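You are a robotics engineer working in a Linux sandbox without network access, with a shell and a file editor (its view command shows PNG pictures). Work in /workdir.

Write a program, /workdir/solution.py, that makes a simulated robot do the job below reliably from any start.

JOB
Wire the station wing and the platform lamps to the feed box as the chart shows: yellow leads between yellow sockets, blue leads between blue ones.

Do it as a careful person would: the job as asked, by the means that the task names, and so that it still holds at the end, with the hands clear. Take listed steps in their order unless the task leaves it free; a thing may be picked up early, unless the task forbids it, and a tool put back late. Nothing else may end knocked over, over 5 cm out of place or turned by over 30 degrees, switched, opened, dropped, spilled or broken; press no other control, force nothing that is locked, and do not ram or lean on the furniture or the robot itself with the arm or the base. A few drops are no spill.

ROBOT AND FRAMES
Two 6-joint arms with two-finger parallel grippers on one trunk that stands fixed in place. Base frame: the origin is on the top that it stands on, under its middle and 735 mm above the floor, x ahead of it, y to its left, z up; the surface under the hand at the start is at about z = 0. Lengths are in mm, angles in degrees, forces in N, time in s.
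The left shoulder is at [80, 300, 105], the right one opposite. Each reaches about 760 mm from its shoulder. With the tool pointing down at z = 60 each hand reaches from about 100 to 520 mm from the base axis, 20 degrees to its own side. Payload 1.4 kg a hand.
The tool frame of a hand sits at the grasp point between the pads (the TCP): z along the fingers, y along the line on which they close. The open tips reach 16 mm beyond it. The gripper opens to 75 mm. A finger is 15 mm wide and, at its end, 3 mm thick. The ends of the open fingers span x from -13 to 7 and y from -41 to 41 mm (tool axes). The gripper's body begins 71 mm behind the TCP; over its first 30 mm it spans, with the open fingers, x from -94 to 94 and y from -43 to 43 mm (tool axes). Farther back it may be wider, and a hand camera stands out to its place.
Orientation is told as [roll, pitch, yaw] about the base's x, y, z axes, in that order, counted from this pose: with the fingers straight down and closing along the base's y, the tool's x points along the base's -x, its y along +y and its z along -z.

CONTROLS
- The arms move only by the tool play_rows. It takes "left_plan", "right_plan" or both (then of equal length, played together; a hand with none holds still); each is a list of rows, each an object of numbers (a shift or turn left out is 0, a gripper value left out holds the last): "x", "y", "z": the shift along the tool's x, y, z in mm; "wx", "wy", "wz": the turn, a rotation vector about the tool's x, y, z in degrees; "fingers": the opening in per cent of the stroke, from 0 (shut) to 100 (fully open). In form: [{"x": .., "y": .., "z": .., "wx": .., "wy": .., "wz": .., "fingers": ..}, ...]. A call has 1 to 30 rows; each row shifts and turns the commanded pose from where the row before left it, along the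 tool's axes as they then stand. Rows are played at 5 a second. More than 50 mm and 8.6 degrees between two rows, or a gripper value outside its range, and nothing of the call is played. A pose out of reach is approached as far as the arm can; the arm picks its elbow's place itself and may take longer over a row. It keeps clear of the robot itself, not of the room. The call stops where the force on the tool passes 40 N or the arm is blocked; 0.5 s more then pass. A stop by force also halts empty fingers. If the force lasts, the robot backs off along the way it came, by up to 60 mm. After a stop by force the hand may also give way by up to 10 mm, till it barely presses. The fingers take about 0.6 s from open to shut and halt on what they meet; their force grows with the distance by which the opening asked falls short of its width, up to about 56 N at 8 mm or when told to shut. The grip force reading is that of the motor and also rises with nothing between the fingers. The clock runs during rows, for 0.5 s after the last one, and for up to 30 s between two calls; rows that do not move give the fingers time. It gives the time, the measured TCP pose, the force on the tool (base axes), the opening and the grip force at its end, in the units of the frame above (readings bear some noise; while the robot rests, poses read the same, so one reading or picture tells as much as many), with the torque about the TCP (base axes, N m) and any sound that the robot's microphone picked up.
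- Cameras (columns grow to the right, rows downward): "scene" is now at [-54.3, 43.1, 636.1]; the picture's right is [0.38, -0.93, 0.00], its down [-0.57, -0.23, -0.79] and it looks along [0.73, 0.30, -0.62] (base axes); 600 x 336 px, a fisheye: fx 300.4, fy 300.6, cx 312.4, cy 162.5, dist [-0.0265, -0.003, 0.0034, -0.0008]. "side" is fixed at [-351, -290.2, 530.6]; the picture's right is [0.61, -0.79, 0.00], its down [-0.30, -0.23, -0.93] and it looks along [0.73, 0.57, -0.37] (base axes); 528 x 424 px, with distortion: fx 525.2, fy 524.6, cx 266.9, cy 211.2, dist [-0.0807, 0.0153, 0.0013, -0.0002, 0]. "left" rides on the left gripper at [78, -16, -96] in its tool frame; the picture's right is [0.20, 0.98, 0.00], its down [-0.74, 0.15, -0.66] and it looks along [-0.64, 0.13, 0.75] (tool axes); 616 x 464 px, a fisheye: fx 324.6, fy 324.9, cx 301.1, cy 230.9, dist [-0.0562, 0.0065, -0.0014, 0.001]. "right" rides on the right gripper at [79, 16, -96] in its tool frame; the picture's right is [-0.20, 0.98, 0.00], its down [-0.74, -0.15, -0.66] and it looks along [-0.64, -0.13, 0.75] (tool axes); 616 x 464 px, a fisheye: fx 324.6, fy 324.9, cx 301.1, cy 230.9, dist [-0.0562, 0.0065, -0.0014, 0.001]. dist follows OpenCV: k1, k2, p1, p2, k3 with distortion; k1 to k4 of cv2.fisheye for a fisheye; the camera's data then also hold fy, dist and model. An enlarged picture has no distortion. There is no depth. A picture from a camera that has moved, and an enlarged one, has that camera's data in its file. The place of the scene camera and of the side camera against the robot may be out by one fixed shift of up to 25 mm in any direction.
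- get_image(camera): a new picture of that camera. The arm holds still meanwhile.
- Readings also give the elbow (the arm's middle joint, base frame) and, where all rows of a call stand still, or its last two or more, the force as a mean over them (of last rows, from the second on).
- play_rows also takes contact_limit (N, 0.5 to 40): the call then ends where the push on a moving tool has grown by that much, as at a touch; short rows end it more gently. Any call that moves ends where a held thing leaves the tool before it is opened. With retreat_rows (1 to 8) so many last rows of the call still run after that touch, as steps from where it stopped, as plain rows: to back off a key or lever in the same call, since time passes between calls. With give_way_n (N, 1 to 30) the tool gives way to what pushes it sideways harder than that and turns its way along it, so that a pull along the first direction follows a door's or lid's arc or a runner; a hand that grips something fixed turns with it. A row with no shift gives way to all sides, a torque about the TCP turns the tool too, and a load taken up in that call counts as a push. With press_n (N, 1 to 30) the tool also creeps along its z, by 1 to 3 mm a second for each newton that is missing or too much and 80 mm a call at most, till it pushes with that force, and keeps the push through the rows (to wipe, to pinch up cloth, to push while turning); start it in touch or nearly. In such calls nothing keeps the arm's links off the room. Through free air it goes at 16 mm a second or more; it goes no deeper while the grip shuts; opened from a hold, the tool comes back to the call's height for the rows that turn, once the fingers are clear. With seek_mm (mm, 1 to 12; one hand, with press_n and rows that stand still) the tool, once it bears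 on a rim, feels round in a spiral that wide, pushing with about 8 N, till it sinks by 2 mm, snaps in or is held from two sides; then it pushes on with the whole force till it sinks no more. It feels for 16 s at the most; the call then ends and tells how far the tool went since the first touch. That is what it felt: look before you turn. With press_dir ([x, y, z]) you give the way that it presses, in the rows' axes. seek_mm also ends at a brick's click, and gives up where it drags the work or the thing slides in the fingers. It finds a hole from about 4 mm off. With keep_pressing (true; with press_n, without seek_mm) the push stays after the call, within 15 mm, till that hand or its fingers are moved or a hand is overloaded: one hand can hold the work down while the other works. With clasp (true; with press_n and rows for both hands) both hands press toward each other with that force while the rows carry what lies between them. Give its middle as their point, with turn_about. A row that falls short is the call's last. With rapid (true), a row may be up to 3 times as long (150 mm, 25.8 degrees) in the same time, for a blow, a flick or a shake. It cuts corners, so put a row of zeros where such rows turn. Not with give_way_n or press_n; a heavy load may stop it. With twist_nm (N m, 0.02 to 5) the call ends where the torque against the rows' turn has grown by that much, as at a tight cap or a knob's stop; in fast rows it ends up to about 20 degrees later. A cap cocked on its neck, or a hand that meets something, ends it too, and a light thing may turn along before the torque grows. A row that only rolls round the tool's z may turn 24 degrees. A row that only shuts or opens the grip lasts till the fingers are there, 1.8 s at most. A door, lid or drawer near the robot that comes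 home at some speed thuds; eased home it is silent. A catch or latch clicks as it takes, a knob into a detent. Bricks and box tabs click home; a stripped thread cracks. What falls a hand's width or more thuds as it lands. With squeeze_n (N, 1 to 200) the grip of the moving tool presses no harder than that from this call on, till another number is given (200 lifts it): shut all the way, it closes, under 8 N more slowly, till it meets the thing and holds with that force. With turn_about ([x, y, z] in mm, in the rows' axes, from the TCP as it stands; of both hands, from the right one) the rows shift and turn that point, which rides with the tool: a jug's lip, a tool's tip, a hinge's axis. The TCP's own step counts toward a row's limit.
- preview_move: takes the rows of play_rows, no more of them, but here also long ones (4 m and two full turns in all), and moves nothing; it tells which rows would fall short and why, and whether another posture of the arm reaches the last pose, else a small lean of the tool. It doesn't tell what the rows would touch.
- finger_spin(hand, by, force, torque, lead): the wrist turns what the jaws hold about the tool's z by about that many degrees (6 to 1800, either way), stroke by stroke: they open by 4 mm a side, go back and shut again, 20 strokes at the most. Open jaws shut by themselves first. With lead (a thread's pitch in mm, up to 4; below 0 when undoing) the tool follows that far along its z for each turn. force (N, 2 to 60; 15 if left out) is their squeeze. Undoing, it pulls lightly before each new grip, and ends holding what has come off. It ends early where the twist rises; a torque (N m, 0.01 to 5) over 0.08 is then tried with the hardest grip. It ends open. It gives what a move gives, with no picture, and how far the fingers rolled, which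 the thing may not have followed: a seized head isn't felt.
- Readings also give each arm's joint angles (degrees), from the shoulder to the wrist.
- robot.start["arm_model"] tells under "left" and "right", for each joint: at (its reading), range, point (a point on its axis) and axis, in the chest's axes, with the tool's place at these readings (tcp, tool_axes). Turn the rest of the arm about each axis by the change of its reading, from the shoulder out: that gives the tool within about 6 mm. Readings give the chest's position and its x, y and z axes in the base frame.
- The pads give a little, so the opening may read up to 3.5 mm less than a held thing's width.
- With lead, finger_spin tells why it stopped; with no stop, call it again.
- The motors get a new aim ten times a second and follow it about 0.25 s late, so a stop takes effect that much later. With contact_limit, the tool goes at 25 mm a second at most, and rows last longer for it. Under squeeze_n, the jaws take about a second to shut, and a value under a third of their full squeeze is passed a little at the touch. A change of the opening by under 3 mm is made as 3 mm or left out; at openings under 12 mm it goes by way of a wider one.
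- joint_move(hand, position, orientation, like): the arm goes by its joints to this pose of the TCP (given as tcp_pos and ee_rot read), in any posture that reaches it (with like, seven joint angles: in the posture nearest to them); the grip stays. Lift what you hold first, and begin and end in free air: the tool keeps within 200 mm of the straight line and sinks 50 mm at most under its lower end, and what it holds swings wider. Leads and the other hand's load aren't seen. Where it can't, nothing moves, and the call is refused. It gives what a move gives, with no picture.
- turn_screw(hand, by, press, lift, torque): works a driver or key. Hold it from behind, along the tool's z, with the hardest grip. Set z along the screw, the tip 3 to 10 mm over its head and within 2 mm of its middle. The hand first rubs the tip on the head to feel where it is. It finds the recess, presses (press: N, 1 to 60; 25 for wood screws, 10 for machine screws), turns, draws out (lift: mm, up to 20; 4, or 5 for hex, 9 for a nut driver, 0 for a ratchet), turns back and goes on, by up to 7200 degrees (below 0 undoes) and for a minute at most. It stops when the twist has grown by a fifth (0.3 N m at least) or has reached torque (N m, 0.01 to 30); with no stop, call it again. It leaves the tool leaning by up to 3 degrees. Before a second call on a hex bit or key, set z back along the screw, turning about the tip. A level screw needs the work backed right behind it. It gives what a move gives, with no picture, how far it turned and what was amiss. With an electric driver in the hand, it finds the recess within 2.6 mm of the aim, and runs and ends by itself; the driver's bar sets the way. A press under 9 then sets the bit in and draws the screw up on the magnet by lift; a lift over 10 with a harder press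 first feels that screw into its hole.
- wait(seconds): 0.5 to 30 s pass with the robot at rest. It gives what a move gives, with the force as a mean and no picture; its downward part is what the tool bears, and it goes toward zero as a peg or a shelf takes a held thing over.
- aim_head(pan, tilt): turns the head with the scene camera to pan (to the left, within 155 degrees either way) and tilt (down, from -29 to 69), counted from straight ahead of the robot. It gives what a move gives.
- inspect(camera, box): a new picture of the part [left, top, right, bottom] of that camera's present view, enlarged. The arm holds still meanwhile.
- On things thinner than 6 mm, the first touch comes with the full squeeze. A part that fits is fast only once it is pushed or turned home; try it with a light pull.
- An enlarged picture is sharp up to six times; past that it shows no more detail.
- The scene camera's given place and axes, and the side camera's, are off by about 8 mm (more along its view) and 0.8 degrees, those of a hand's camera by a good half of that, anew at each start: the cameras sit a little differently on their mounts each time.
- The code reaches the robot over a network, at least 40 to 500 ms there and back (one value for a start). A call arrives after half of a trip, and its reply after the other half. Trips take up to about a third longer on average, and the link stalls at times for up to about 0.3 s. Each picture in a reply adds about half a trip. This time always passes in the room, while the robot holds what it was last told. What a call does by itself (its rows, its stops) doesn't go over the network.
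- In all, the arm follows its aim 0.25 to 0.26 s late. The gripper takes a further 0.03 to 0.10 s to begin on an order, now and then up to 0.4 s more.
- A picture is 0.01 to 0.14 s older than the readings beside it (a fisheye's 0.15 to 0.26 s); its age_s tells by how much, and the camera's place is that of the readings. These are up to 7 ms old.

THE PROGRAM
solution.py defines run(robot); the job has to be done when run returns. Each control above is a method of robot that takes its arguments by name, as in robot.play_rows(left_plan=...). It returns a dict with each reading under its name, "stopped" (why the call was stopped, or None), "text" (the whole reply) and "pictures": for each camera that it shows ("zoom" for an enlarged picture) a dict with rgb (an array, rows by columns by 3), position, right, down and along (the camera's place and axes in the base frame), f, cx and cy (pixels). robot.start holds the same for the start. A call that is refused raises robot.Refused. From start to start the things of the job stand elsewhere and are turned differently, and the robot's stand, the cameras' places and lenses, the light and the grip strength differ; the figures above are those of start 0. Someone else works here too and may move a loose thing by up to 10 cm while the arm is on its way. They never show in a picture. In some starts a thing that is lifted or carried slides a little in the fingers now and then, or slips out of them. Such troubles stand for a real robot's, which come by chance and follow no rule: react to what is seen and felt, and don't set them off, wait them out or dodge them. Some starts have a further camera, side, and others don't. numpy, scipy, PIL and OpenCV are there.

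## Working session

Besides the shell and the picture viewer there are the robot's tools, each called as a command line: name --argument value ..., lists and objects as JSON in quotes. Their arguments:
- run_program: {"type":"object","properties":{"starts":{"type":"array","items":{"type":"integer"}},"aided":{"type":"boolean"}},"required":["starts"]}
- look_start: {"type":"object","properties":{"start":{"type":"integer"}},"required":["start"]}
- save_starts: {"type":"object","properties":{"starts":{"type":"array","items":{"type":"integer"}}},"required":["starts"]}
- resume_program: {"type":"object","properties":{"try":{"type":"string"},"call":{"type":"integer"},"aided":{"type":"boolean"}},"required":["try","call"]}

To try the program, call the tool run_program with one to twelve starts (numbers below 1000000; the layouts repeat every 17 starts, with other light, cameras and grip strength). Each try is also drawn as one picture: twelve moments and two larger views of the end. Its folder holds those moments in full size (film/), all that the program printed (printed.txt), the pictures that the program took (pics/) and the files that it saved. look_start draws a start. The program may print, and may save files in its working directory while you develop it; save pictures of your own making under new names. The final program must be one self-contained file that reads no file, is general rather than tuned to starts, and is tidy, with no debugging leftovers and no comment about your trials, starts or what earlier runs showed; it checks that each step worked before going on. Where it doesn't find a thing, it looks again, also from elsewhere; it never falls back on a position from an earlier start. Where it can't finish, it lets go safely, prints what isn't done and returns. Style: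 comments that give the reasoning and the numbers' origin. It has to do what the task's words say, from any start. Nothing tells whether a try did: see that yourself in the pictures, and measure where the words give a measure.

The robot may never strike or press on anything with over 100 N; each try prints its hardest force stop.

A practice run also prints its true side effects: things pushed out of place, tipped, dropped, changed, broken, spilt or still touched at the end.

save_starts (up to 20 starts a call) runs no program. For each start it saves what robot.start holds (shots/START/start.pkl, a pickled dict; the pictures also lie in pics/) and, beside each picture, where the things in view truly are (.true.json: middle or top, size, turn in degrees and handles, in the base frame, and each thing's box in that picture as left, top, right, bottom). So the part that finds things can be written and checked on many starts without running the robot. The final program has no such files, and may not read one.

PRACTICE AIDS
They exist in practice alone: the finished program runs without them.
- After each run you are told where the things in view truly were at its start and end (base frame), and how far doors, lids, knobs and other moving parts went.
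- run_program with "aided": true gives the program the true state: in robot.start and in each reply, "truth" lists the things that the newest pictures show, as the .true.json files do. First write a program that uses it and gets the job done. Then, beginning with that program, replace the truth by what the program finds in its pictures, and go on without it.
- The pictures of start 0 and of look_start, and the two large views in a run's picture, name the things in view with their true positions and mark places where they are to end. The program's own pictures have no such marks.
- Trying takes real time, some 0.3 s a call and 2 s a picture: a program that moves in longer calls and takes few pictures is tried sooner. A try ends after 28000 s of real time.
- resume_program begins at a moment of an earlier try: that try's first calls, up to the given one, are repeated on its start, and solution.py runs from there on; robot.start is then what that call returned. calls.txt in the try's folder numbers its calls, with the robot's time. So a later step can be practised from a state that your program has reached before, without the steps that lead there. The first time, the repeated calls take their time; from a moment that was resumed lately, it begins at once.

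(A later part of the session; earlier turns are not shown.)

```bash
cd /workdir && wc -l src/*.py && cat build.py && cat src/x_common.py && cat src/p1_geometry.py src/p2_board.py
```

```text
    95 src/devlib.py
   135 src/p1_geometry.py
   198 src/p2_board.py
   228 src/p3_arm.py
   114 src/p4_plug.py
   160 src/p5_hand.py
    67 src/p6_survey.py
   412 src/p7_work.py
   170 src/p8_job.py
    82 src/track.py
    57 src/x1.py
    16 src/x2.py
    12 src/x3.py
    26 src/x4.py
    44 src/x5.py
    30 src/x6.py
     7 src/x7.py
    32 src/x8.py
    20 src/x_common.py
    22 src/x_help.py
  1927 total
import sys,glob
parts=sorted(glob.glob('/workdir/src/p[0-9]_*.py'))
src=''.join(open(p).read() for p in parts)
open('/workdir/core.py','w').write(src)
for extra in sys.argv[1:]: src+='\n\n'+open(extra).read()
open('/workdir/solution.py','w').write(src)
import pickle,os
np.set_printoptions(precision=2,suppress=True,linewidth=200)
LOG=open('log.txt','w'); DUMPS=[0]
def say(*a): print(*a,file=LOG,flush=True)
def dump(tag,*pictures):
    for p in pictures:
        DUMPS[0]+=1; cv2.imwrite(f'd{DUMPS[0]:03d}_{tag}.jpg',p.rgb[...,::-1].astype(np.uint8),[cv2.IMWRITE_JPEG_QUALITY,92])
    say('   #',DUMPS[0],tag)
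def say_if(c,*a):
    if c: say(*a)
PREVIEWED=[]
VARIANT=dict(n=-1,last=0)
def next_variant():
    if VARIANT['n']<0: VARIANT['n']=int.from_bytes(os.urandom(1))%3
    VARIANT['n']+=1; k=VARIANT['n']%3
    VARIANT.update([dict(lean=0,gain=0.6,ff=0),dict(lean=2,gain=0,ff=1),dict(lean=2,gain=0.3,ff=1)][k]); VARIANT['cap']=12 if VARIANT['n']==4 else 26
    return 'ABC'[k]+str(VARIANT['cap'])
def probe(pl,socket,colour):
    try: pl.see_at_socket(socket,colour,shifted(pl.hand.camera(),4*EZ))
    except Trouble as t: say('  probe',t)
from functools import lru_cache
from itertools import permutations, product

import cv2
import numpy as np
from scipy.ndimage import gaussian_filter1d
from scipy.spatial import ConvexHull


class Trouble(Exception):
    """A step did not work; the hand lets go, and the job goes on from a new look."""


# ---------------------------------------------------------------- geometry
# Lengths are in mm and angles in degrees; a pose is a 4 x 4 matrix.

EX, EY, EZ = np.eye(3)
DOWN = np.diag([-1.0, 1.0, -1.0])  # the tool's axes at roll = pitch = yaw = 0


def unit(v):
    v = np.asarray(v, float)
    return v / np.maximum(np.linalg.norm(v, axis=-1, keepdims=True), 1e-12)


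def turn(vector):
    """The rotation matrix of a rotation vector."""
    return cv2.Rodrigues(np.radians(np.asarray(vector, float)))[0]


def turn_of(matrix):
    """The rotation vector of a rotation matrix (of less than half a turn)."""
    m = matrix[:3, :3]
    sine = np.array([m[2, 1] - m[1, 2], m[0, 2] - m[2, 0], m[1, 0] - m[0, 1]]) / 2
    return unit(sine) * np.degrees(np.arctan2(np.linalg.norm(sine), (np.trace(m) - 1) / 2))


def pose(axes=np.eye(3), place=(0, 0, 0)):
    out = np.eye(4)
    out[:3, :3], out[:3, 3] = axes, place
    return out


def inverse(p):
    return pose(p[:3, :3].T, -p[:3, :3].T @ p[:3, 3])


def apply(p, points):
    return np.asarray(points, float) @ p[:3, :3].T + p[:3, 3]


def shifted(p, by):
    return pose(p[:3, :3], p[:3, 3] + by)


def nudged(p, by):
    """The pose turned about its own origin by by[:3] and shifted by by[3:]."""
    return pose(turn(by[:3]) @ p[:3, :3], p[:3, 3] + by[3:])


def difference(a, b):
    """What nudges pose b onto pose a."""
    return np.r_[turn_of(a[:3, :3] @ b[:3, :3].T), a[:3, 3] - b[:3, 3]]


def heading_of(v):
    return np.degrees(np.arctan2(v[1], v[0]))


def towards(heading):
    return np.array([np.cos(np.radians(heading)), np.sin(np.radians(heading)), 0.0])


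def wrapped(angle):
    return (angle + 180) % 360 - 180


def jacobian(function, x, step=1e-3):
    value = function(x)
    return value, np.stack([(function(x + d * step) - value) / step for d in np.eye(len(x))], -1)


class Picture:
    """A picture with its lens. `read` is the camera's pose as the robot reports it."""

    def __init__(self, data):
        self.rgb = data["rgb"].astype(np.float32)
        self.size = np.array(self.rgb.shape[1::-1])
        u, _, v = np.linalg.svd(np.array([data["right"], data["down"], data["along"]], float).T)
        self.read = pose(u @ v, data["position"])
        self.focal = np.array([data["f"], data.get("fy", data["f"])])
        self.centre = np.array([data["cx"], data["cy"]])
        self.fisheye = data["dist"] if data.get("model") == "fisheye" else None

    def _stretch(self, angle):
        k, a2 = self.fisheye, angle * angle
        return 1 + a2 * (k[0] + a2 * (k[1] + a2 * (k[2] + a2 * k[3])))

    def pixels(self, camera, points):
        """Where the points appear if the camera has this pose."""
        p = (np.asarray(points, float) - camera[:3, 3]) @ camera[:3, :3]
        if self.fisheye is None:
            scale = 1 / np.maximum(p[..., 2], 1e-3)
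        else:
            radius = np.hypot(p[..., 0], p[..., 1]) + 1e-9
            angle = np.arctan2(radius, p[..., 2])
            scale = angle * self._stretch(angle) / radius
        return p[..., :2] * scale[..., None] * self.focal + self.centre

    def rays(self, camera, pixels):
        p = (np.asarray(pixels, float) - self.centre) / self.focal
        if self.fisheye is None:
            local = unit(np.concatenate([p, np.ones_like(p[..., :1])], -1))
        else:
            angle = bent = np.linalg.norm(p, axis=-1, keepdims=True)
            for _ in range(8):
                angle = bent / self._stretch(angle)
            local = np.concatenate([unit(p) * np.sin(angle), np.cos(angle)], -1)
        return local @ camera[:3, :3].T

    def shows(self, pixels, border=3):
        return ((pixels > border) & (pixels < self.size - 1 - border)).all(-1)

    def sample(self, pixels, image=None):
        """The colours at a two-dimensional array of pixel places."""
        grid = np.clip(pixels, -10, 10000).astype(np.float32)
        return cv2.remap(self.rgb if image is None else image, grid[..., 0], grid[..., 1],
                         cv2.INTER_LINEAR, borderMode=cv2.BORDER_REPLICATE)

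    def box(self, camera, points, least=50):
        """The part of this picture around the points, as `inspect` wants it."""
        p = self.pixels(camera, points).reshape(-1, 2)
        half = np.minimum(np.maximum((p.max(0) - p.min(0)) / 2, least), self.size / 2)
        middle = np.clip((p.max(0) + p.min(0)) / 2, half, self.size - half)
        return [int(v) for v in np.r_[middle - half, middle + half]]


# ---------------------------------------------------------------- the board
# All work is planned in the board's frame: x to the board's back, y to its left, z up,
# the origin on the table under the middle of the feed box's socket strip.
# The sizes were measured on enlarged pictures of the board.

PITCH, RING, TOP, DECK = 34.0, 8.15, 40.0, 8.05
FRONT, BACK, EDGE, END = -20.1, 26.1, -24.1, 309.0
STRIP, SMALL = 116.0, 38.05
PAIRS = {"STATION WING": 214.8, "LAMPS": 77.95, "TRACK": 0.0, "WING": -77.95, "PLATFORM": -214.8}
RED, GREEN, BLUE = np.eye(3)


def socket_place(pair, colour):
    """In each pair the yellow (+) socket is the left one."""
    return np.array([0, PAIRS[pair] + (PITCH if colour == "yellow" else -PITCH) / 2, TOP])


def socket_boxes():
    return [((FRONT, PAIRS[pair] - half, DECK), (BACK, PAIRS[pair] + half, TOP))
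            for pair, half in (("STATION WING", SMALL), ("TRACK", STRIP), ("PLATFORM", SMALL))]


def solids():
    return np.array(socket_boxes() + [
        ((28, -59, 8), (101, 59, 50)),      # the feed box's case
        ((43, 182, 8), (123, 291, 110)),    # the station
        ((48, -299, 8), (105, -129, 19)),   # the platform
    ], float)


class Edges:
    """Points on a thing's edges, each with the edge's direction, the direction that leads
    out of the thing, and the mix of colour channels that rises on the way out.
    A crease has no way out (0, 0, 0): there the mix may rise or fall."""

    def __init__(self, rows):
        self.points, self.along, self.out, self.mix = np.array(rows, float).reshape(-1, 4, 3).transpose(1, 0, 2)

    def part(self, keep):
        return Edges(np.stack([self.points, self.along, self.out, self.mix], 1)[keep])

    def in_picture(self, picture, camera):
        """The edge points' pixels and the outward normals there."""
        at = picture.pixels(camera, self.points)
        along = picture.pixels(camera, self.points + 0.05 * self.along) - at
        normal = unit(along[:, ::-1] * [-1, 1])
        out = picture.pixels(camera, self.points + 0.05 * self.out) - at
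        return at, normal * np.where((out * normal).sum(1) < 0, -1, 1)[:, None]

    def find(self, picture, camera, reach):
        """Looks across each edge, up to `reach` pixels, for the step in colour that belongs to it.
        Gives the steps' pixels, the normals, which points are in view and which have a step."""
        at, normal = self.in_picture(picture, camera)
        steps = np.arange(-reach - 3, reach + 4)
        line = at[:, None] + normal[:, None] * steps[:, None]
        aside = (normal[:, ::-1] * [-1.5, 1.5])[:, None]
        colours = sum(picture.sample(line + k * aside) for k in (-1, 0, 1)) / 3
        slope = gaussian_filter1d((colours * self.mix[:, None]).sum(-1), 1.0, axis=1, order=1)[:, 2:-2]
        slope = np.where(self.out.any(1)[:, None], slope, np.abs(slope))
        before, here, after = slope[:, :-2], slope[:, 1:-1], slope[:, 2:]
        steps = steps[3:-3]
        # The cameras' grain makes slopes of up to about 2 levels a pixel. Near steps are preferred.
        merit = np.where((here >= before) & (here > after) & (here > 2.5),
                         np.sqrt(np.abs(here)) / (1 + (steps / (0.6 * reach)) ** 2), 0)
        best = np.arange(len(at)), merit.argmax(1)
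        bend = np.minimum(before[best] - 2 * here[best] + after[best], -1e-6)
        offset = steps[best[1]] + np.clip((before[best] - after[best]) / (2 * bend), -1, 1)
        in_view = picture.shows(at)
        return at + normal * offset[:, None], normal, in_view, in_view & (merit[best] > 0)


def edge_line(a, b, out, mix, count):
    a, b = np.array(a, float), np.array(b, float)
    return [(a + (b - a) * s, unit(b - a), out, mix) for s in np.linspace(0.08, 0.92, count)]


def board_edges(eye):
    """The edges of the white boxes, the socket rings and the board that can be seen from `eye`.
    White has more blue than anything around it, but a blue ring stands out in red."""
    rows = edge_line((EDGE, -END, -0.8), (EDGE, END, -0.8), -EZ, BLUE, 60)  # with its shadow
    for (x0, y0, z0), (x1, y1, z1) in socket_boxes():
        count = int(8 + (y1 - y0) / 7)
        for x, z, out in ((x0, z1, -EX), (x1, z1, EX), (x0, z0, -EZ)):
            rows += edge_line((x, y0, z), (x, y1, z), out, -BLUE, count)
        for y, out in ((y0, -EY), (y1, EY)):
            rows += edge_line((x0, y, z1), (x1, y, z1), out, -BLUE, 8)
            if out[1] * (eye[1] - y) > 0:
                rows += edge_line((x0, y, z0), (x1, y, z0), -EZ, -BLUE, 6)
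                rows += edge_line((x1, y, z0), (x1, y, z1), EX, -BLUE, 6)
            else:
                rows += edge_line((x0, y, z0), (x0, y, z1), out, -BLUE, 8)
    for pair in PAIRS:
        for colour, mix in (("yellow", BLUE), ("blue", RED)):
            rows += [(socket_place(pair, colour) + RING * towards(a), towards(a + 90), towards(a), mix)
                     for a in np.arange(0, 360, 22.5)]
    edges = Edges(rows)
    return edges.part(~hidden(edges.points, eye))


def hidden(points, eye):
    """Which points have one of the board's solids between them and the eye."""
    sight = eye - points + 1e-9
    blocks = solids()
    a, b = (blocks[:, None, 0] + 0.4 - points) / sight, (blocks[:, None, 1] - 0.4 - points) / sight
    enter, leave = np.minimum(a, b).max(-1), np.maximum(a, b).min(-1)
    return ((leave > enter) & (leave > 0) & (enter < 1)).any(0)


def fit_edges(pictures, edges_from, camera_at, spread, reaches):
    """Finds the parameters x, near 0 within `spread`, at which a thing's edges lie on the pictures'.
    camera_at(x) is the camera's pose in the thing's frame; edges_from(eye) gives the edges.
    Gives x, the information that the pictures hold on x, and the share and number of edges that fit."""
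    x, prior = np.zeros(len(spread)), np.diag(1 / np.square(spread, dtype=float))
    for reach in reaches:
        camera = camera_at(x)
        edges = edges_from(camera[:3, 3])
        if not len(edges.points):
            return x, 0 * prior, 0, 0
        matches, in_view = [], 0
        for picture in pictures:
            found, normal, seen, good = edges.find(picture, camera, reach)
            matches.append((picture, edges.points[good], found[good], normal[good]))
            in_view += seen.sum()

        def misses(x):
            camera = camera_at(x)
            return np.concatenate([((p.pixels(camera, points) - found) * normal).sum(1)
                                   for p, points, found, normal in matches])

        scale = max(reach / 4, 0.5)
        for power in (1, 1, 2, 2):
            miss, slope = jacobian(misses, x)
            # Wrong matches lose their weight. Neighbours err alike, so four count as one.
            weight = (1 + (miss / scale) ** 2) ** -power / (4 * scale ** 2)
            information = slope.T @ (slope * weight[:, None])
            x = x - np.linalg.solve(information + prior, slope.T @ (weight * miss) + prior @ x)
    fitting = (np.abs(misses(x)) < 1.2).sum()
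    return x, information, fitting / max(in_view, 1), fitting


def sweep_camera(picture, camera, span):
    """Turns the camera by up to `span` to where the board's edges lie best on the picture's."""
    edges = board_edges(camera[:3, 3])
    at, normal = edges.in_picture(picture, camera)
    near = picture.shows(at, -40)
    at, normal, mix = at[near], normal[near], edges.mix[near]
    soft = cv2.GaussianBlur(picture.rgb, (0, 0), 2)
    slopes = np.pad(np.stack([cv2.Sobel(soft, -1, 1, 0), cv2.Sobel(soft, -1, 0, 1)], 2) / 8,
                    ((1, 1), (1, 1), (0, 0), (0, 0)))
    weights = (normal[:, :, None] * mix[:, None]).astype(np.float32)
    rays = picture.rays(np.eye(4), at)
    best = (-1, camera)
    for roll in np.arange(-4.5, 4.6, 1.5):
        for pan in np.arange(-span, span + 0.1, 0.6):
            turns = np.array([turn((tilt, pan, roll)) for tilt in np.arange(-span, span + 0.1, 0.6)])
            place = np.clip(np.round(picture.pixels(np.eye(4), rays @ turns)).astype(int) + 1, 0, picture.size + 1)
            score = np.clip((slopes[place[..., 1], place[..., 0]] * weights).sum((2, 3)), 0, 6).sum(1)
            if score.max() > best[0]:
                best = (score.max(), camera @ pose(turns[score.argmax()]))
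    return best[1]


def track_board(pictures, camera, reaches=(12, 8, 5, 3, 3)):
    """The pose of a camera that is roughly at `camera`, from its pictures of the board."""
    x, information, share, count = fit_edges(pictures, board_edges, lambda x: nudged(camera, x),
                                             (3, 3, 3, 15, 15, 15), reaches)
    return nudged(camera, x), information, share, count


def hue_of(colours):
    """Green against blue: about 1 above the table's on yellow and 1.1 below it on blue,
    0.25 above on the wooden board and 0.35 below on white and grey, whatever the light."""
    return np.log((colours[..., 1] + 6) / (colours[..., 2] + 6))


def board_guesses(picture):
    """Poses in the base frame at which the board's eight yellow and blue rings meet spots
    of those colours, best first."""
    cell, low = 2.0, np.array([0.0, -600.0])
    x, y = np.meshgrid(np.arange(low[0], 900, cell), np.arange(low[1], 1000, cell))
    hue = hue_of(picture.sample(picture.pixels(picture.read, np.stack([x, y, np.full(x.shape, TOP)], -1))))
    spot = cv2.GaussianBlur(hue, (0, 0), 1.5) - cv2.GaussianBlur(hue, (0, 0), 6)
    # The camera may be out by 25 mm in 600, which moves the outer rings by a ring's radius.
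    spots = {colour: cv2.blur(cv2.dilate(np.clip(sign * spot, 0, 0.25), np.ones((5, 5))), (3, 3))
             for colour, sign in (("yellow", 1), ("blue", -1))}
    guesses = []
    for heading in np.arange(-120, 120, 1.0):
        score = sum(np.roll(spots[colour], -np.round(socket_place(pair, colour)[1] * towards(heading + 90)[1::-1] / cell)
                            .astype(int), (0, 1)) for pair in PAIRS if pair != "TRACK" for colour in spots)
        best = np.unravel_index(score.argmax(), score.shape)
        guesses.append((score[best], pose(turn(heading * EZ), (x[best], y[best], 0))))
    kept = []
    for _, guess in sorted(guesses, key=lambda g: -g[0]):
        if all(np.abs(difference(guess, other)).max() > 12 for other in kept):
            kept.append(guess)
    return kept[:3]
```

```bash
cd /workdir && cat src/p3_arm.py
```

```text
# ---------------------------------------------------------------- the left arm
# The links' sizes are those of robot.start["arm_model"], turned to right angles.

ARM_FOOT = np.array([60.0, 300.0, 105.0])
JOINT_RANGE = np.array([[-148, 173], [-88, 118], [2, 175], [-88, 88], [2, 178], [-118, 118]], float)
WRIST_TO_TCP = np.array([44.0, 0.0, 166.3])
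# Friction makes each joint stop this far short of its command, going up and going down.
LAG_UP = np.array([0.42, 1.1, 0.8, 1.5, 1.2, 0.9])
LAG_DOWN = np.array([0.40, 1.5, 1.3, 1.5, 1.3, 0.9])
STIFFNESS = np.radians([80, 80, 80, 10, 10, 10])  # N m for each degree of lag


def chain(q):
    """The joints' axes, a point on each, and the tool's pose, in the base frame."""
    links = (((0, 0, 0), -EZ, 0), ((20, 0, 0), EY, 0), ((0, 0, 264), EY, 90),
             ((245, 0, 60), EY, 90), ((0, 0, -74), EX, 90), ((0, 0, 0), EZ, 0))
    axes, points, frame, place = [], [], np.eye(3), ARM_FOOT
    for angle, (offset, axis, zero) in zip(q, links):
        place = place + frame @ offset
        frame = frame @ turn(axis * (angle - zero))
        axes.append(frame @ axis)
        points.append(place)
    return np.array(axes), np.array(points), pose(frame @ DOWN, place + frame @ DOWN @ WRIST_TO_TCP)


def tool_at(q):
    return chain(q)[2]


def joints_for(tool):
    """The joint angles for a tool pose in the base frame, elbow up; None beyond the arm's reach."""
    wrist = apply(tool, -WRIST_TO_TCP) - ARM_FOOT
    swing = heading_of(wrist)
    m = turn(-swing * EZ) @ tool[:3, :3] @ DOWN
    pitch, yaw, roll = np.arctan2(m[0, 2], m[2, 2]), np.arcsin(np.clip(-m[1, 2], -1, 1)), np.arctan2(m[1, 0], m[1, 1])
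    out, up = np.hypot(wrist[0], wrist[1]) - 20 + 74 * np.sin(pitch), wrist[2] + 74 * np.cos(pitch)
    upper, fore, span = 264.0, np.hypot(245, 60), np.hypot(out, up)
    if not 20 < span < upper + fore:
        return None
    elbow = np.pi - np.arccos((upper ** 2 + fore ** 2 - span ** 2) / (2 * upper * fore)) + np.arctan2(60, 245)
    shoulder = np.arctan2(out, up) - np.arccos((upper ** 2 + span ** 2 - fore ** 2) / (2 * upper * span))
    return np.r_[-swing, np.degrees([shoulder, elbow, pitch + np.pi - shoulder - elbow, yaw + np.pi / 2, roll])]


def joint_room(q):
    """How far the tightest joint is from its end; the stretched elbow (14 degrees) counts as one."""
    return -99 if q is None else min((q - JOINT_RANGE[:, 0]).min(), (JOINT_RANGE[:, 1] - q).min(), (q[2] - 14) / 4)


def raised(q, height):
    """The joint angles at which the shoulder alone has lifted the hand by that much."""
    return q - (0, np.degrees(height / (np.linalg.norm((tool_at(q)[:3, 3] - ARM_FOOT)[:2]) - 20)), 0, 0, 0, 0)


def lead_for(q, point, force):
    """How far the commands must lead the joints to press with `force` at `point` (base frame)."""
    axes, points, _ = chain(q)
    return (axes * np.cross(point - points, force)).sum(1) / 1000 / STIFFNESS


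def weight_torques(q):
    """Roughly the torque (N m) that the arm's weight puts on each joint; only its shape matters."""
    axes, points, tool = chain(q)
    middles = np.array([(points[1] + points[2]) / 2, (points[2] + points[3]) / 2, (points[3] + points[4]) / 2,
                        points[4], apply(tool, (-40, 0, -95))])
    weights = np.array([13.0, 10.0, 4.5, 4.0, 8.0]) * np.triu(np.ones((6, 5)), -1)
    levers = (weights @ middles - weights.sum(1)[:, None] * points) / 1000
    return axes[:, 1] * levers[:, 0] - axes[:, 0] * levers[:, 1]


class Calibration:
    """Where the hand truly is for given readings: a Kalman filter, fed with the hand camera's
    views of the board. Its state holds each joint's zero error, sag under weight and play,
    the error of the camera's mount and the board's place."""

    ZERO, SAG, PLAY, MOUNT, BOARD = (slice(k, k + 6) for k in range(0, 30, 6))

    def __init__(self, mount, board):
        self.mount_read, self.board_seen = mount, board
        self.x = np.zeros(30)
        self.x[self.SAG] = (0, 0.04, 0.03, 0.35, 0.4, 0)
        self.x[self.PLAY] = (0.18, 0.03, 0.03, 0.12, 0.15, 0.12)
        self.covariance = np.diag(np.square([1, 1, 1.5, 3, 2.5, 2.5,
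                                             1e-3, 0.04, 0.04, 0.2, 0.3, 1e-3,
                                             0.08, 0.04, 0.04, 0.1, 0.1, 0.1,
                                             0.6, 0.6, 0.6, 3, 3, 3,
                                             1, 1, 1.5, 20, 20, 8]))

    def mount(self, x=None):
        return nudged(self.mount_read, (self.x if x is None else x)[self.MOUNT])

    def board(self, x=None):
        """The board's pose in the base frame."""
        return nudged(self.board_seen, (self.x if x is None else x)[self.BOARD])

    def errors(self, q, drive, x=None):
        """True minus read joint angles. `drive` is -1 to 1: which way each motor last pulled."""
        x = self.x if x is None else x
        return x[self.ZERO] + x[self.SAG] * weight_torques(q) - x[self.PLAY] * drive

    def tool(self, q, drive, x=None):
        return inverse(self.board(x)) @ tool_at(q + self.errors(q, drive, x))

    def joints(self, tool, drive=0.0):
        """The readings at which the tool truly has this pose in the board's frame."""
        q = joints_for(self.board() @ tool)
        return None if q is None else q - self.errors(q, drive)

    def learn(self, miss_at, noise, gate=np.inf):
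        """Takes in a measurement; miss_at(x) is how far it is from what the state x predicts."""
        x = self.x
        for _ in range(2):
            miss, slope = jacobian(miss_at, x)
            miss = miss + slope @ (self.x - x)
            spread = slope @ self.covariance @ slope.T + noise
            gain = self.covariance @ slope.T @ np.linalg.inv(spread)
            x = self.x - gain @ miss
        surprise = np.sqrt(miss @ np.linalg.solve(spread, miss))
        if surprise < gate:
            self.x, self.covariance = x, self.covariance - gain @ slope @ self.covariance
        return surprise


def read_tool(reply):
    roll, pitch, yaw = reply["left_ee_rot"]
    return pose(turn(yaw * EZ) @ turn(pitch * EY) @ turn(roll * EX) @ DOWN, reply["left_tcp_pos"])


def rows_for(step, count):
    """So many rows that make this step, given in the tool's frame, along a straight line."""
    spin = turn_of(step) / count
    return [dict(zip(("x", "y", "z", "wx", "wy", "wz"), np.r_[turn(spin * k).T @ step[:3, 3] / count, spin].tolist()))
            for k in range(count)]


class Arm:
    """Moves the left arm by its joints, making up for their friction."""

    def __init__(self, robot):
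        self.robot = robot
        self.snapped = False  # whether a plug was heard to go home
        self.adrift = False   # whether the commanded pose is known only roughly
        self.note(robot.start)
        self.command = self.q.copy()

    def note(self, reply):
        self.reply = reply
        self.q = joints_for(read_tool(reply))
        if self.q is None:
            self.q = np.delete(np.array(reply["left_joint angles"], float), 2)
        self.width = reply["left_gripper_width"]
        self.snapped |= "snap" in reply["text"]
        say_if('heard' in reply["text"], '  HEARD', [l for l in reply["text"].split('\n') if 'heard' in l], reply['t'])
        return reply

    @property
    def drive(self):
        lag = self.command - self.q
        return np.clip(lag / np.where(lag > 0, LAG_UP, LAG_DOWN), -1, 1)

    def rows_to(self, commands):
        rows, last = [], tool_at(self.command)
        for target in map(tool_at, commands):
            step, last = inverse(last) @ target, target
            # Just inside the limits of a row, 50 mm and 8.6 degrees.
            rows += rows_for(step, int(max(np.linalg.norm(step[:3, 3]) / 48, np.linalg.norm(turn_of(step)) / 8.4)) + 1)
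        return rows

    def reaches(self, commands):
        text = self.robot.preview_move(left_plan=self.rows_to(commands))["text"]
        say_if("short" in text or not PREVIEWED, '  preview', PREVIEWED.append(1), text[:300])
        return "short by" not in text

    def play(self, commands, rest=1):
        """Plays these joint commands, one row each, and `rest` rows that stand still."""
        rows = self.rows_to(commands) + [{"x": 0}] * rest
        self.command = commands[-1]
        for k in range(0, len(rows), 30):
            reply = self.note(self.robot.play_rows(left_plan=rows[k:k + 30]))
            self.adrift |= bool(reply["stopped"]) or "out of reach" in reply["text"]
            say_if("out of reach" in reply["text"], 'NOTE', [l for l in reply["text"].split('\n') if 'out of reach' in l])
            if reply["stopped"]:
                say('STOPPED', reply["stopped"][:70], reply["t"], (self.command - self.q).round(1), reply["left_contact_force"])
                self.command = self.q.copy()
                return False
        return True

    def anchor(self):
        """Rows are steps from the commanded pose, which a stop or a pose out of reach shifts by an unknown
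        amount. A joint move to where the hand is makes it known again; that needs free air."""
        q = np.clip(self.q, JOINT_RANGE[:, 0] + 1, JOINT_RANGE[:, 1] - 1)
        tool = tool_at(q)
        m = tool[:3, :3] @ DOWN
        angles = np.degrees([np.arctan2(m[2, 1], m[2, 2]), -np.arcsin(m[2, 0]), np.arctan2(m[1, 0], m[0, 0])])
        try:
            self.note(self.robot.joint_move(hand="left", position=tool[:3, 3].tolist(), orientation=angles.tolist(),
                                            like=np.insert(q, 2, 0).tolist()))
            say('NOTE anchored', self.command - q, self.q - q)
            self.command, self.adrift = q, False
        except self.robot.Refused as why:
            say('NOTE anchor refused', why)
            pass  # the next move tries again from elsewhere

    def follow(self, path):
        """Leads the readings along a path of joint angles: each joint that is to move is commanded
        ahead by its lag."""
        commands, last, lead = [], self.q, self.command - self.q
        for q in path:
            lead = np.where(q - last > 0.05, LAG_UP, np.where(q - last < -0.05, -LAG_DOWN, lead))
            commands.append(np.clip(q + lead, JOINT_RANGE[:, 0] + 0.3, JOINT_RANGE[:, 1] - 0.3))
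            last = q
        return self.play(commands)

    def sweep(self, corners, degrees=6.0, mm=35.0):
        """Follows straight lines in joint space through the corners, at about that much a row."""
        corners = np.array([self.q, *corners])
        places = np.array([tool_at(q)[:3, 3] for q in corners])
        lengths = np.maximum(np.abs(np.diff(corners, axis=0)).max(1) / degrees,
                             np.linalg.norm(np.diff(places, axis=0), axis=1) / mm)
        reached = np.r_[0, np.cumsum(lengths + 1e-6)]
        stops = np.linspace(0, reached[-1], int(reached[-1]) + 2)[1:]
        return self.follow(np.array([np.interp(stops, reached, angles) for angles in corners.T]).T)

    def grip(self, width, **options):
        self.note(self.robot.play_rows(left_plan=[{"fingers": min(width / 0.75, 100)}], **options))
        return self.width
```

```bash
cd /workdir && cat src/p4_plug.py src/p5_hand.py
```

```text
# ---------------------------------------------------------------- the plugs
# A plug's frame: the origin at the shoulder where the pin leaves the body, x towards the tip.
# Lying on the table it rests on a flat of its six-sided body, with z up.

PIN, AXIS_HEIGHT = 14.0, 5.6
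MIDDLE = np.array([-13.5, 0.0, 0.0])  # of the body
BODY = ((0.0, 5.4), (-1.0, 6.43), (-25.0, 6.43), (-27.0, 4.93))  # x and the radius of the corners there
RELIEF = ((-27.0, 3.5), (-35.0, 2.3))
# Mixes of red, green and blue that are lower on a plug than on the table, the chart or a finger.
OUTSIDE = {"blue": np.array([1.0, 0.0, -0.6]), "yellow": np.array([0.0, -0.5, 1.0])}


def plug_edges(eye, colour):
    """The outline and the creases of a plug's body, and the outline of its relief, as seen from `eye`."""
    corners = np.array([[(x, r * np.cos(a), r * np.sin(a)) for a in np.radians(np.arange(0, 360, 60))]
                        for x, r in BODY])
    following = np.roll(corners, -1, 1)
    sides = unit(np.cross(corners[1:] - corners[:-1], following[:-1] - corners[:-1]))
    normals = np.concatenate([np.tile(EX, (1, 6, 1)), sides, np.tile(-EX, (1, 6, 1))])
    rows = []

    def add(a, b, first, second, count):
        facing = sum(normal @ unit(eye - a) > 0.03 for normal in (first, second))
        if facing:
            rows.extend(edge_line(a, b, *((first + second, OUTSIDE[colour]) if facing == 1 else (0 * EX, (1, 1, 1))), count))

    for k in range(6):
        add(corners[1, k], corners[2, k], normals[2, k], normals[2, k - 1], 24)
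        for ring in range(4):
            add(corners[ring, k], following[ring, k], normals[ring, k], normals[ring + 1, k], 6)
    across = unit(np.cross(EX, eye))
    for out in (across, -across):
        (x0, r0), (x1, r1) = RELIEF
        rows += edge_line(x0 * EX + r0 * out, x1 * EX + r1 * out, out, OUTSIDE[colour], 9)[2:]
    return Edges(rows)


def fit_plug(picture, camera, plug, colour, spread, clear=None):
    """Fits a plug's edges, starting from the pose `plug`; `spread` bounds its turns and shifts along
    its own axes. clear(points) tells which points are not hidden. Gives the pose and the share that fits."""
    def edges_from(eye, creases):
        edges = plug_edges(eye, colour)
        keep = edges.out.any(1) | creases
        return edges.part(keep if clear is None else keep & clear(apply(plug, edges.points)))

    def placed(x):
        return plug @ pose(place=MIDDLE) @ pose(turn(x[:3]), x[3:]) @ pose(place=-MIDDLE)

    # The creases lie close together and mislead from afar, so the outline comes first.
    mm = picture.focal[0] / np.linalg.norm(plug[:3, 3] - camera[:3, 3])
    for creases, reaches in ((False, (5 * mm, 4 * mm, 2 * mm, mm)), (True, (0.7 * mm, 0.4 * mm, 3, 3))):
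        x, _, share, _ = fit_edges([picture], lambda eye: edges_from(eye, creases),
                                   lambda x: inverse(placed(x)) @ camera, spread, [max(int(r), 3) for r in reaches])
        plug = placed(x)
    return plug, share


class TopView:
    """A map of the table at the height of a lying plug's axis, one cell to the mm, made from pictures.
    For each colour it holds how surely a cell has it."""

    def __init__(self, views, low, high):
        self.low = np.array(low[:2], float)
        x, y = np.meshgrid(np.arange(low[0], high[0]), np.arange(low[1], high[1]))
        points = np.stack([x, y, np.full(x.shape, AXIS_HEIGHT)], -1)
        self.seen, hue = np.zeros(x.shape, bool), np.zeros(x.shape, np.float32)
        for picture, camera in views:
            pixels = picture.pixels(camera, points)
            new = picture.shows(pixels) & ~self.seen
            hue[new] = hue_of(picture.sample(pixels, cv2.GaussianBlur(picture.rgb, (0, 0), 0.8)))[new]
            self.seen |= new
        table = hue[self.seen & (x < EDGE)]
        hue = np.where(self.seen, hue - np.median(table), 0) if len(table) else 0 * hue
        self.colour = {"yellow": np.clip((hue - 0.25) / 0.25, 0, 1).astype(np.float32),
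                       "blue": np.clip((-hue - 0.5) / 0.3, 0, 1).astype(np.float32)}
        on_table = (x < EDGE) | (np.abs(y) > END)
        self.cells = {colour: points[(strength > 0.5) & on_table] - 2 * EZ for colour, strength in self.colour.items()}

    def clutter(self, tool, own, colour, margin=3):
        """The area (mm^2) of cords and plugs that fingers at this pose would come down on or sweep up,
        not counting the plug of this colour that lies at `own` and the start of its cord."""
        area = 0
        for kind, points in self.cells.items():
            points = points[np.abs(points - tool[:3, 3]).max(1) < 60]
            local = apply(inverse(own), points)
            foreign = (np.abs(local[:, 1]) > 8.5) | (local[:, 0] > 3) | (local[:, 0] < -55) | (kind != colour)
            points = apply(inverse(tool), points[foreign])
            points[:, 1] = np.maximum(np.abs(points[:, 1]) - OPEN / 2, 0)
            area += (outside(points, 0) < margin).sum()
        return area

    def plugs(self, colour, least=0.6):
        """The poses of the lying plugs of this colour, best match first."""
        grid = np.stack(np.meshgrid(*[np.arange(-26, 27)] * 2), -1)
        scores = []
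        headings = np.arange(0, 360, 10)
        for heading in headings:
            along = grid @ towards(heading)[:2] + MIDDLE[0]
            across = np.abs(grid @ towards(heading + 90)[:2])
            parts = ((1.0, -26, -1, 0, 5), (0.35, -37, -28, 0, 2.2),                 # body and relief
                     (-0.5, -26, 0, 9.5, 13), (-0.5, 1.5, 8, 0, 6), (-0.25, -39, -32, 6, 9))  # bare around
            masks = [(w, (along > a) & (along < b) & (across >= c) & (across < d)) for w, a, b, c, d in parts]
            kernel = sum(w * mask / mask.sum() for w, mask in masks) / 1.35
            scores.append(cv2.filter2D(self.colour[colour], -1, kernel.astype(np.float32)))
        best, which, found = np.max(scores, 0), np.argmax(scores, 0), []
        while best.max() > least:
            row, column = np.unravel_index(best.argmax(), best.shape)
            axes = turn(headings[which[row, column]] * EZ)
            found.append((pose(axes, np.r_[self.low + (column, row), AXIS_HEIGHT] - axes @ MIDDLE), best.max()))
            ends = [tuple(np.round((column, row) + k * axes[:2, 0]).astype(int).tolist()) for k in (-14, 14)]
            cv2.line(best, *ends, 0, 15)
        return found


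# ---------------------------------------------------------------- the hand and its camera

PARKED = np.array([0, -35, 85, 55, 90, 0.0])  # folded back, out of the head camera's view
SCENERY = np.concatenate([solids(), [
    ((EDGE, -END, 0), (135, END, DECK)),      # the board itself
    ((70, -290, 0), (88, -140, 75)),          # the platform's lamps
    ((135, -330, 0), (400, 330, 290)),        # the chart that leans behind the board
]])


@lru_cache
def gripper(width):
    """The gripper, opened that wide, as convex parts in the tool's frame. A finger is slim for 30 mm and
    then flares; its front edge is straight, and its back edge slopes to the corner of the body."""
    sections = ((16, -8, 3), (-14, -39, 8), (-66, -94, 25))  # z, the back edge's x, the thickness
    fingers = [[(x, side * (width / 2 + out), z) for z, back, thick in pair for x in (7, back) for out in (0, thick)]
               for pair in (sections[:2], sections[1:]) for side in (-1, 1)]
    blocks = (product((-94, 10), (-45, 45), (-66, -110)),     # the body
              product((-80, -8), (-35, 35), (-110, -210)),    # the wrist
              product((77, 113), (-34, 2), (-102, -138)))     # the camera
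    return [ConvexHull(list(corners)) for corners in (*fingers, *blocks)]


def outside(points, width):
    """About how far points, given in the tool's frame, lie outside the gripper."""
    return np.min([(points @ part.equations[:, :3].T + part.equations[:, 3]).max(-1) for part in gripper(round(width))], 0)


def clearance(tool, width, points):
    near = apply(inverse(tool), points)
    return outside(near[(np.abs(near) < (130, 70, 220)).all(1)], width).min(initial=20)


def tops_of(blocks):
    """Points all over the blocks' tops, which are what a hand from above would meet."""
    return np.array([(x, y, z1) for (x0, y0, _), (x1, y1, z1) in blocks
                     for x in np.linspace(x0, x1, int((x1 - x0) / 8) + 2) for y in np.linspace(y0, y1, int((y1 - y0) / 4) + 2)])


def skin_of(plugs):
    """Points on the surface of these plugs."""
    ring = [(x, r * np.cos(a), r * np.sin(a)) for x, r in ((PIN, 2), (7, 2), *product(range(-24, 1, 4), [6.2]), *RELIEF)
            for a in np.radians(np.arange(0, 360, 60))]
    return np.array([apply(plug, ring) for plug in plugs]).reshape(-1, 3)


def standing(socket, heading=0.0):
    """The pose of a plug that is home in this socket, for a hand that points along `heading`."""
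    return pose(turn(heading * EZ) @ turn(90 * EY) @ turn(180 * EX), socket)


class Hand:
    """The left hand in the board's frame: where it is, how it gets somewhere and what it sees."""

    def __init__(self, robot, arm, board):
        self.robot, self.arm = robot, arm
        self.lens = Picture(robot.start["pictures"]["left"])
        self.calibration = Calibration(inverse(read_tool(robot.start)) @ self.lens.read, board)
        self.scenery = tops_of(SCENERY[:-1])
        self.taken = []  # the sockets in which plugs stand

    def tool(self):
        return self.calibration.tool(self.arm.q, self.arm.drive)

    def camera(self):
        return self.tool() @ self.calibration.mount()

    def room(self, tool):
        return joint_room(self.calibration.joints(tool))

    def change(self, tool, wanted):
        """The change of the joints that takes the tool from one true pose to the other."""
        board = self.calibration.board()
        start, end = joints_for(board @ tool), joints_for(board @ wanted)
        if start is None or end is None:
            raise Trouble("the place is out of reach")
        return end - start

    def obstacles(self, loose=()):
        """Points on the board, on the plugs that stand in it and on these loose ones."""
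        return np.concatenate([self.scenery, skin_of([*map(standing, self.taken), *loose])])

    def past_fingers(self, points):
        """Which of these points the fingers do not hide from the hand's camera."""
        points = apply(inverse(self.tool()), points)[:, None]
        sights = points + (self.calibration.mount()[:3, 3] - points) * np.linspace(0.01, 0.6, 24)[:, None]
        return outside(sights, self.arm.width).min(1) > 0.5

    def picture(self):
        return Picture(self.robot.get_image(camera="left")["pictures"]["left"])

    def enlarged(self, camera, points):
        return Picture(self.robot.inspect(camera="left", box=self.lens.box(camera, points))["pictures"]["zoom"])

    def look(self, sweeps=(0, 4), least=0.55):
        """Takes a picture and learns from the board in it. Gives the picture, the camera's pose,
        and whether the board bore that pose out."""
        calibration, q, drive, picture = self.calibration, self.arm.q, self.arm.drive, self.picture()
        for span in sweeps:
            camera = sweep_camera(picture, self.camera(), span) if span else self.camera()
            camera, information, share, count = track_board([picture], camera, (12, 12, 8, 8, 5, 3, 3))
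            noise = np.linalg.inv(information + np.eye(6) * 1e-3) + np.diag(np.repeat([0.15, 0.6], 3) ** 2)
            say('  look', span, difference(camera, self.camera()).round(1), round(share, 2), count)
            if share > least and count > 80 and calibration.learn(
                    lambda x: difference(calibration.tool(q, drive, x) @ calibration.mount(x), camera), noise, 7) < 7:
                return picture, camera, True
        return picture, self.camera(), False

    def travel(self, q, margin=40):
        """Goes to the joint angles q. Wherever the straight way would pass less than `margin` over the
        table, the scenery or the arching cords of standing plugs, the shoulder lifts the whole arm."""
        if self.arm.adrift:
            self.arm.anchor()
        start = self.arm.q
        points = np.concatenate([((part.points[:, None] + part.points) / 2)[np.triu_indices(8)]
                                 for part in gripper(round(self.arm.width))])
        blocks = np.concatenate([SCENERY] + [[(socket - 50, socket + (50, 50, 65))] for socket in self.taken])

        def lift_at(joints):
            for lift in np.arange(0, 60, 1.5):
                p = apply(self.calibration.tool(joints - lift * np.eye(6)[1], 0), points)
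                over = ((p[:, None, :2] > blocks[:, 0, :2] - 12) & (p[:, None, :2] < blocks[:, 1, :2] + 12)).all(-1)
                if (p[:, 2] - (over * blocks[:, 1, 2]).max(1)).min() > margin:
                    break
            return lift

        way = np.linspace(start, q, 13)
        lifts = np.array([lift_at(joints) for joints in way])
        way[:, 1] -= np.max([lift - 3 * np.abs(np.arange(13) - k) for k, lift in enumerate(lifts)], 0)
        return self.arm.sweep([*way, q])

    def arrive(self, q):
        """Joints that stick cannot make small steps, but they do stop within a millimetre of the same
        place after the same run-up. So every fine move starts from a degree back: the three joints that
        lift come down, and the wrist turns against the shoulder's swing to keep the fingers in line."""
        axes, points, tool = chain(q)
        moves = np.cross(axes, tool[:3, 3] - points)
        way = np.array([0.7, 1, 1, 1.2, -1.2 * np.sign(moves[4] @ moves[0]), 1.2])
        start, back = self.arm.q, q - way
        count = int(np.abs(back - start).max() / 2.5) + 1
        return self.arm.follow([*np.linspace(start, back, count + 1)[1:], *np.linspace(back, q, 4)])

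    def calibrate(self):
        """Looks at the board from a few postures. The first is high, since the head camera's idea of
        the board's place may be 30 mm out and the hand's readings 6 degrees."""
        foot = apply(inverse(self.calibration.board()), ARM_FOOT)
        learnt = 0
        for place, aside, tilt in (((-90, 0, 200), 0, 10), ((-80, 90, 140), -20, 50), ((-80, -90, 140), 25, 20),
                                   ((-110, 40, 150), -60, 10), ((-120, -40, 220), 20, 30), ((-100, 0, 130), 50, 40)):
            heading = heading_of(place - foot) + aside
            tools = [pose(turn(heading * EZ) @ turn(-t * EY) @ DOWN, place) for t in range(tilt, 70, 5)]
            tools = [tool for tool in tools if self.room(tool) > 4]
            if tools and self.travel(self.calibration.joints(tools[0]), 60):
                learnt += self.look((0, 5, 14), 0.68)[2]
            if learnt == 4:
                break
        say('cal', self.calibration.x)
        return learnt >= 2
```

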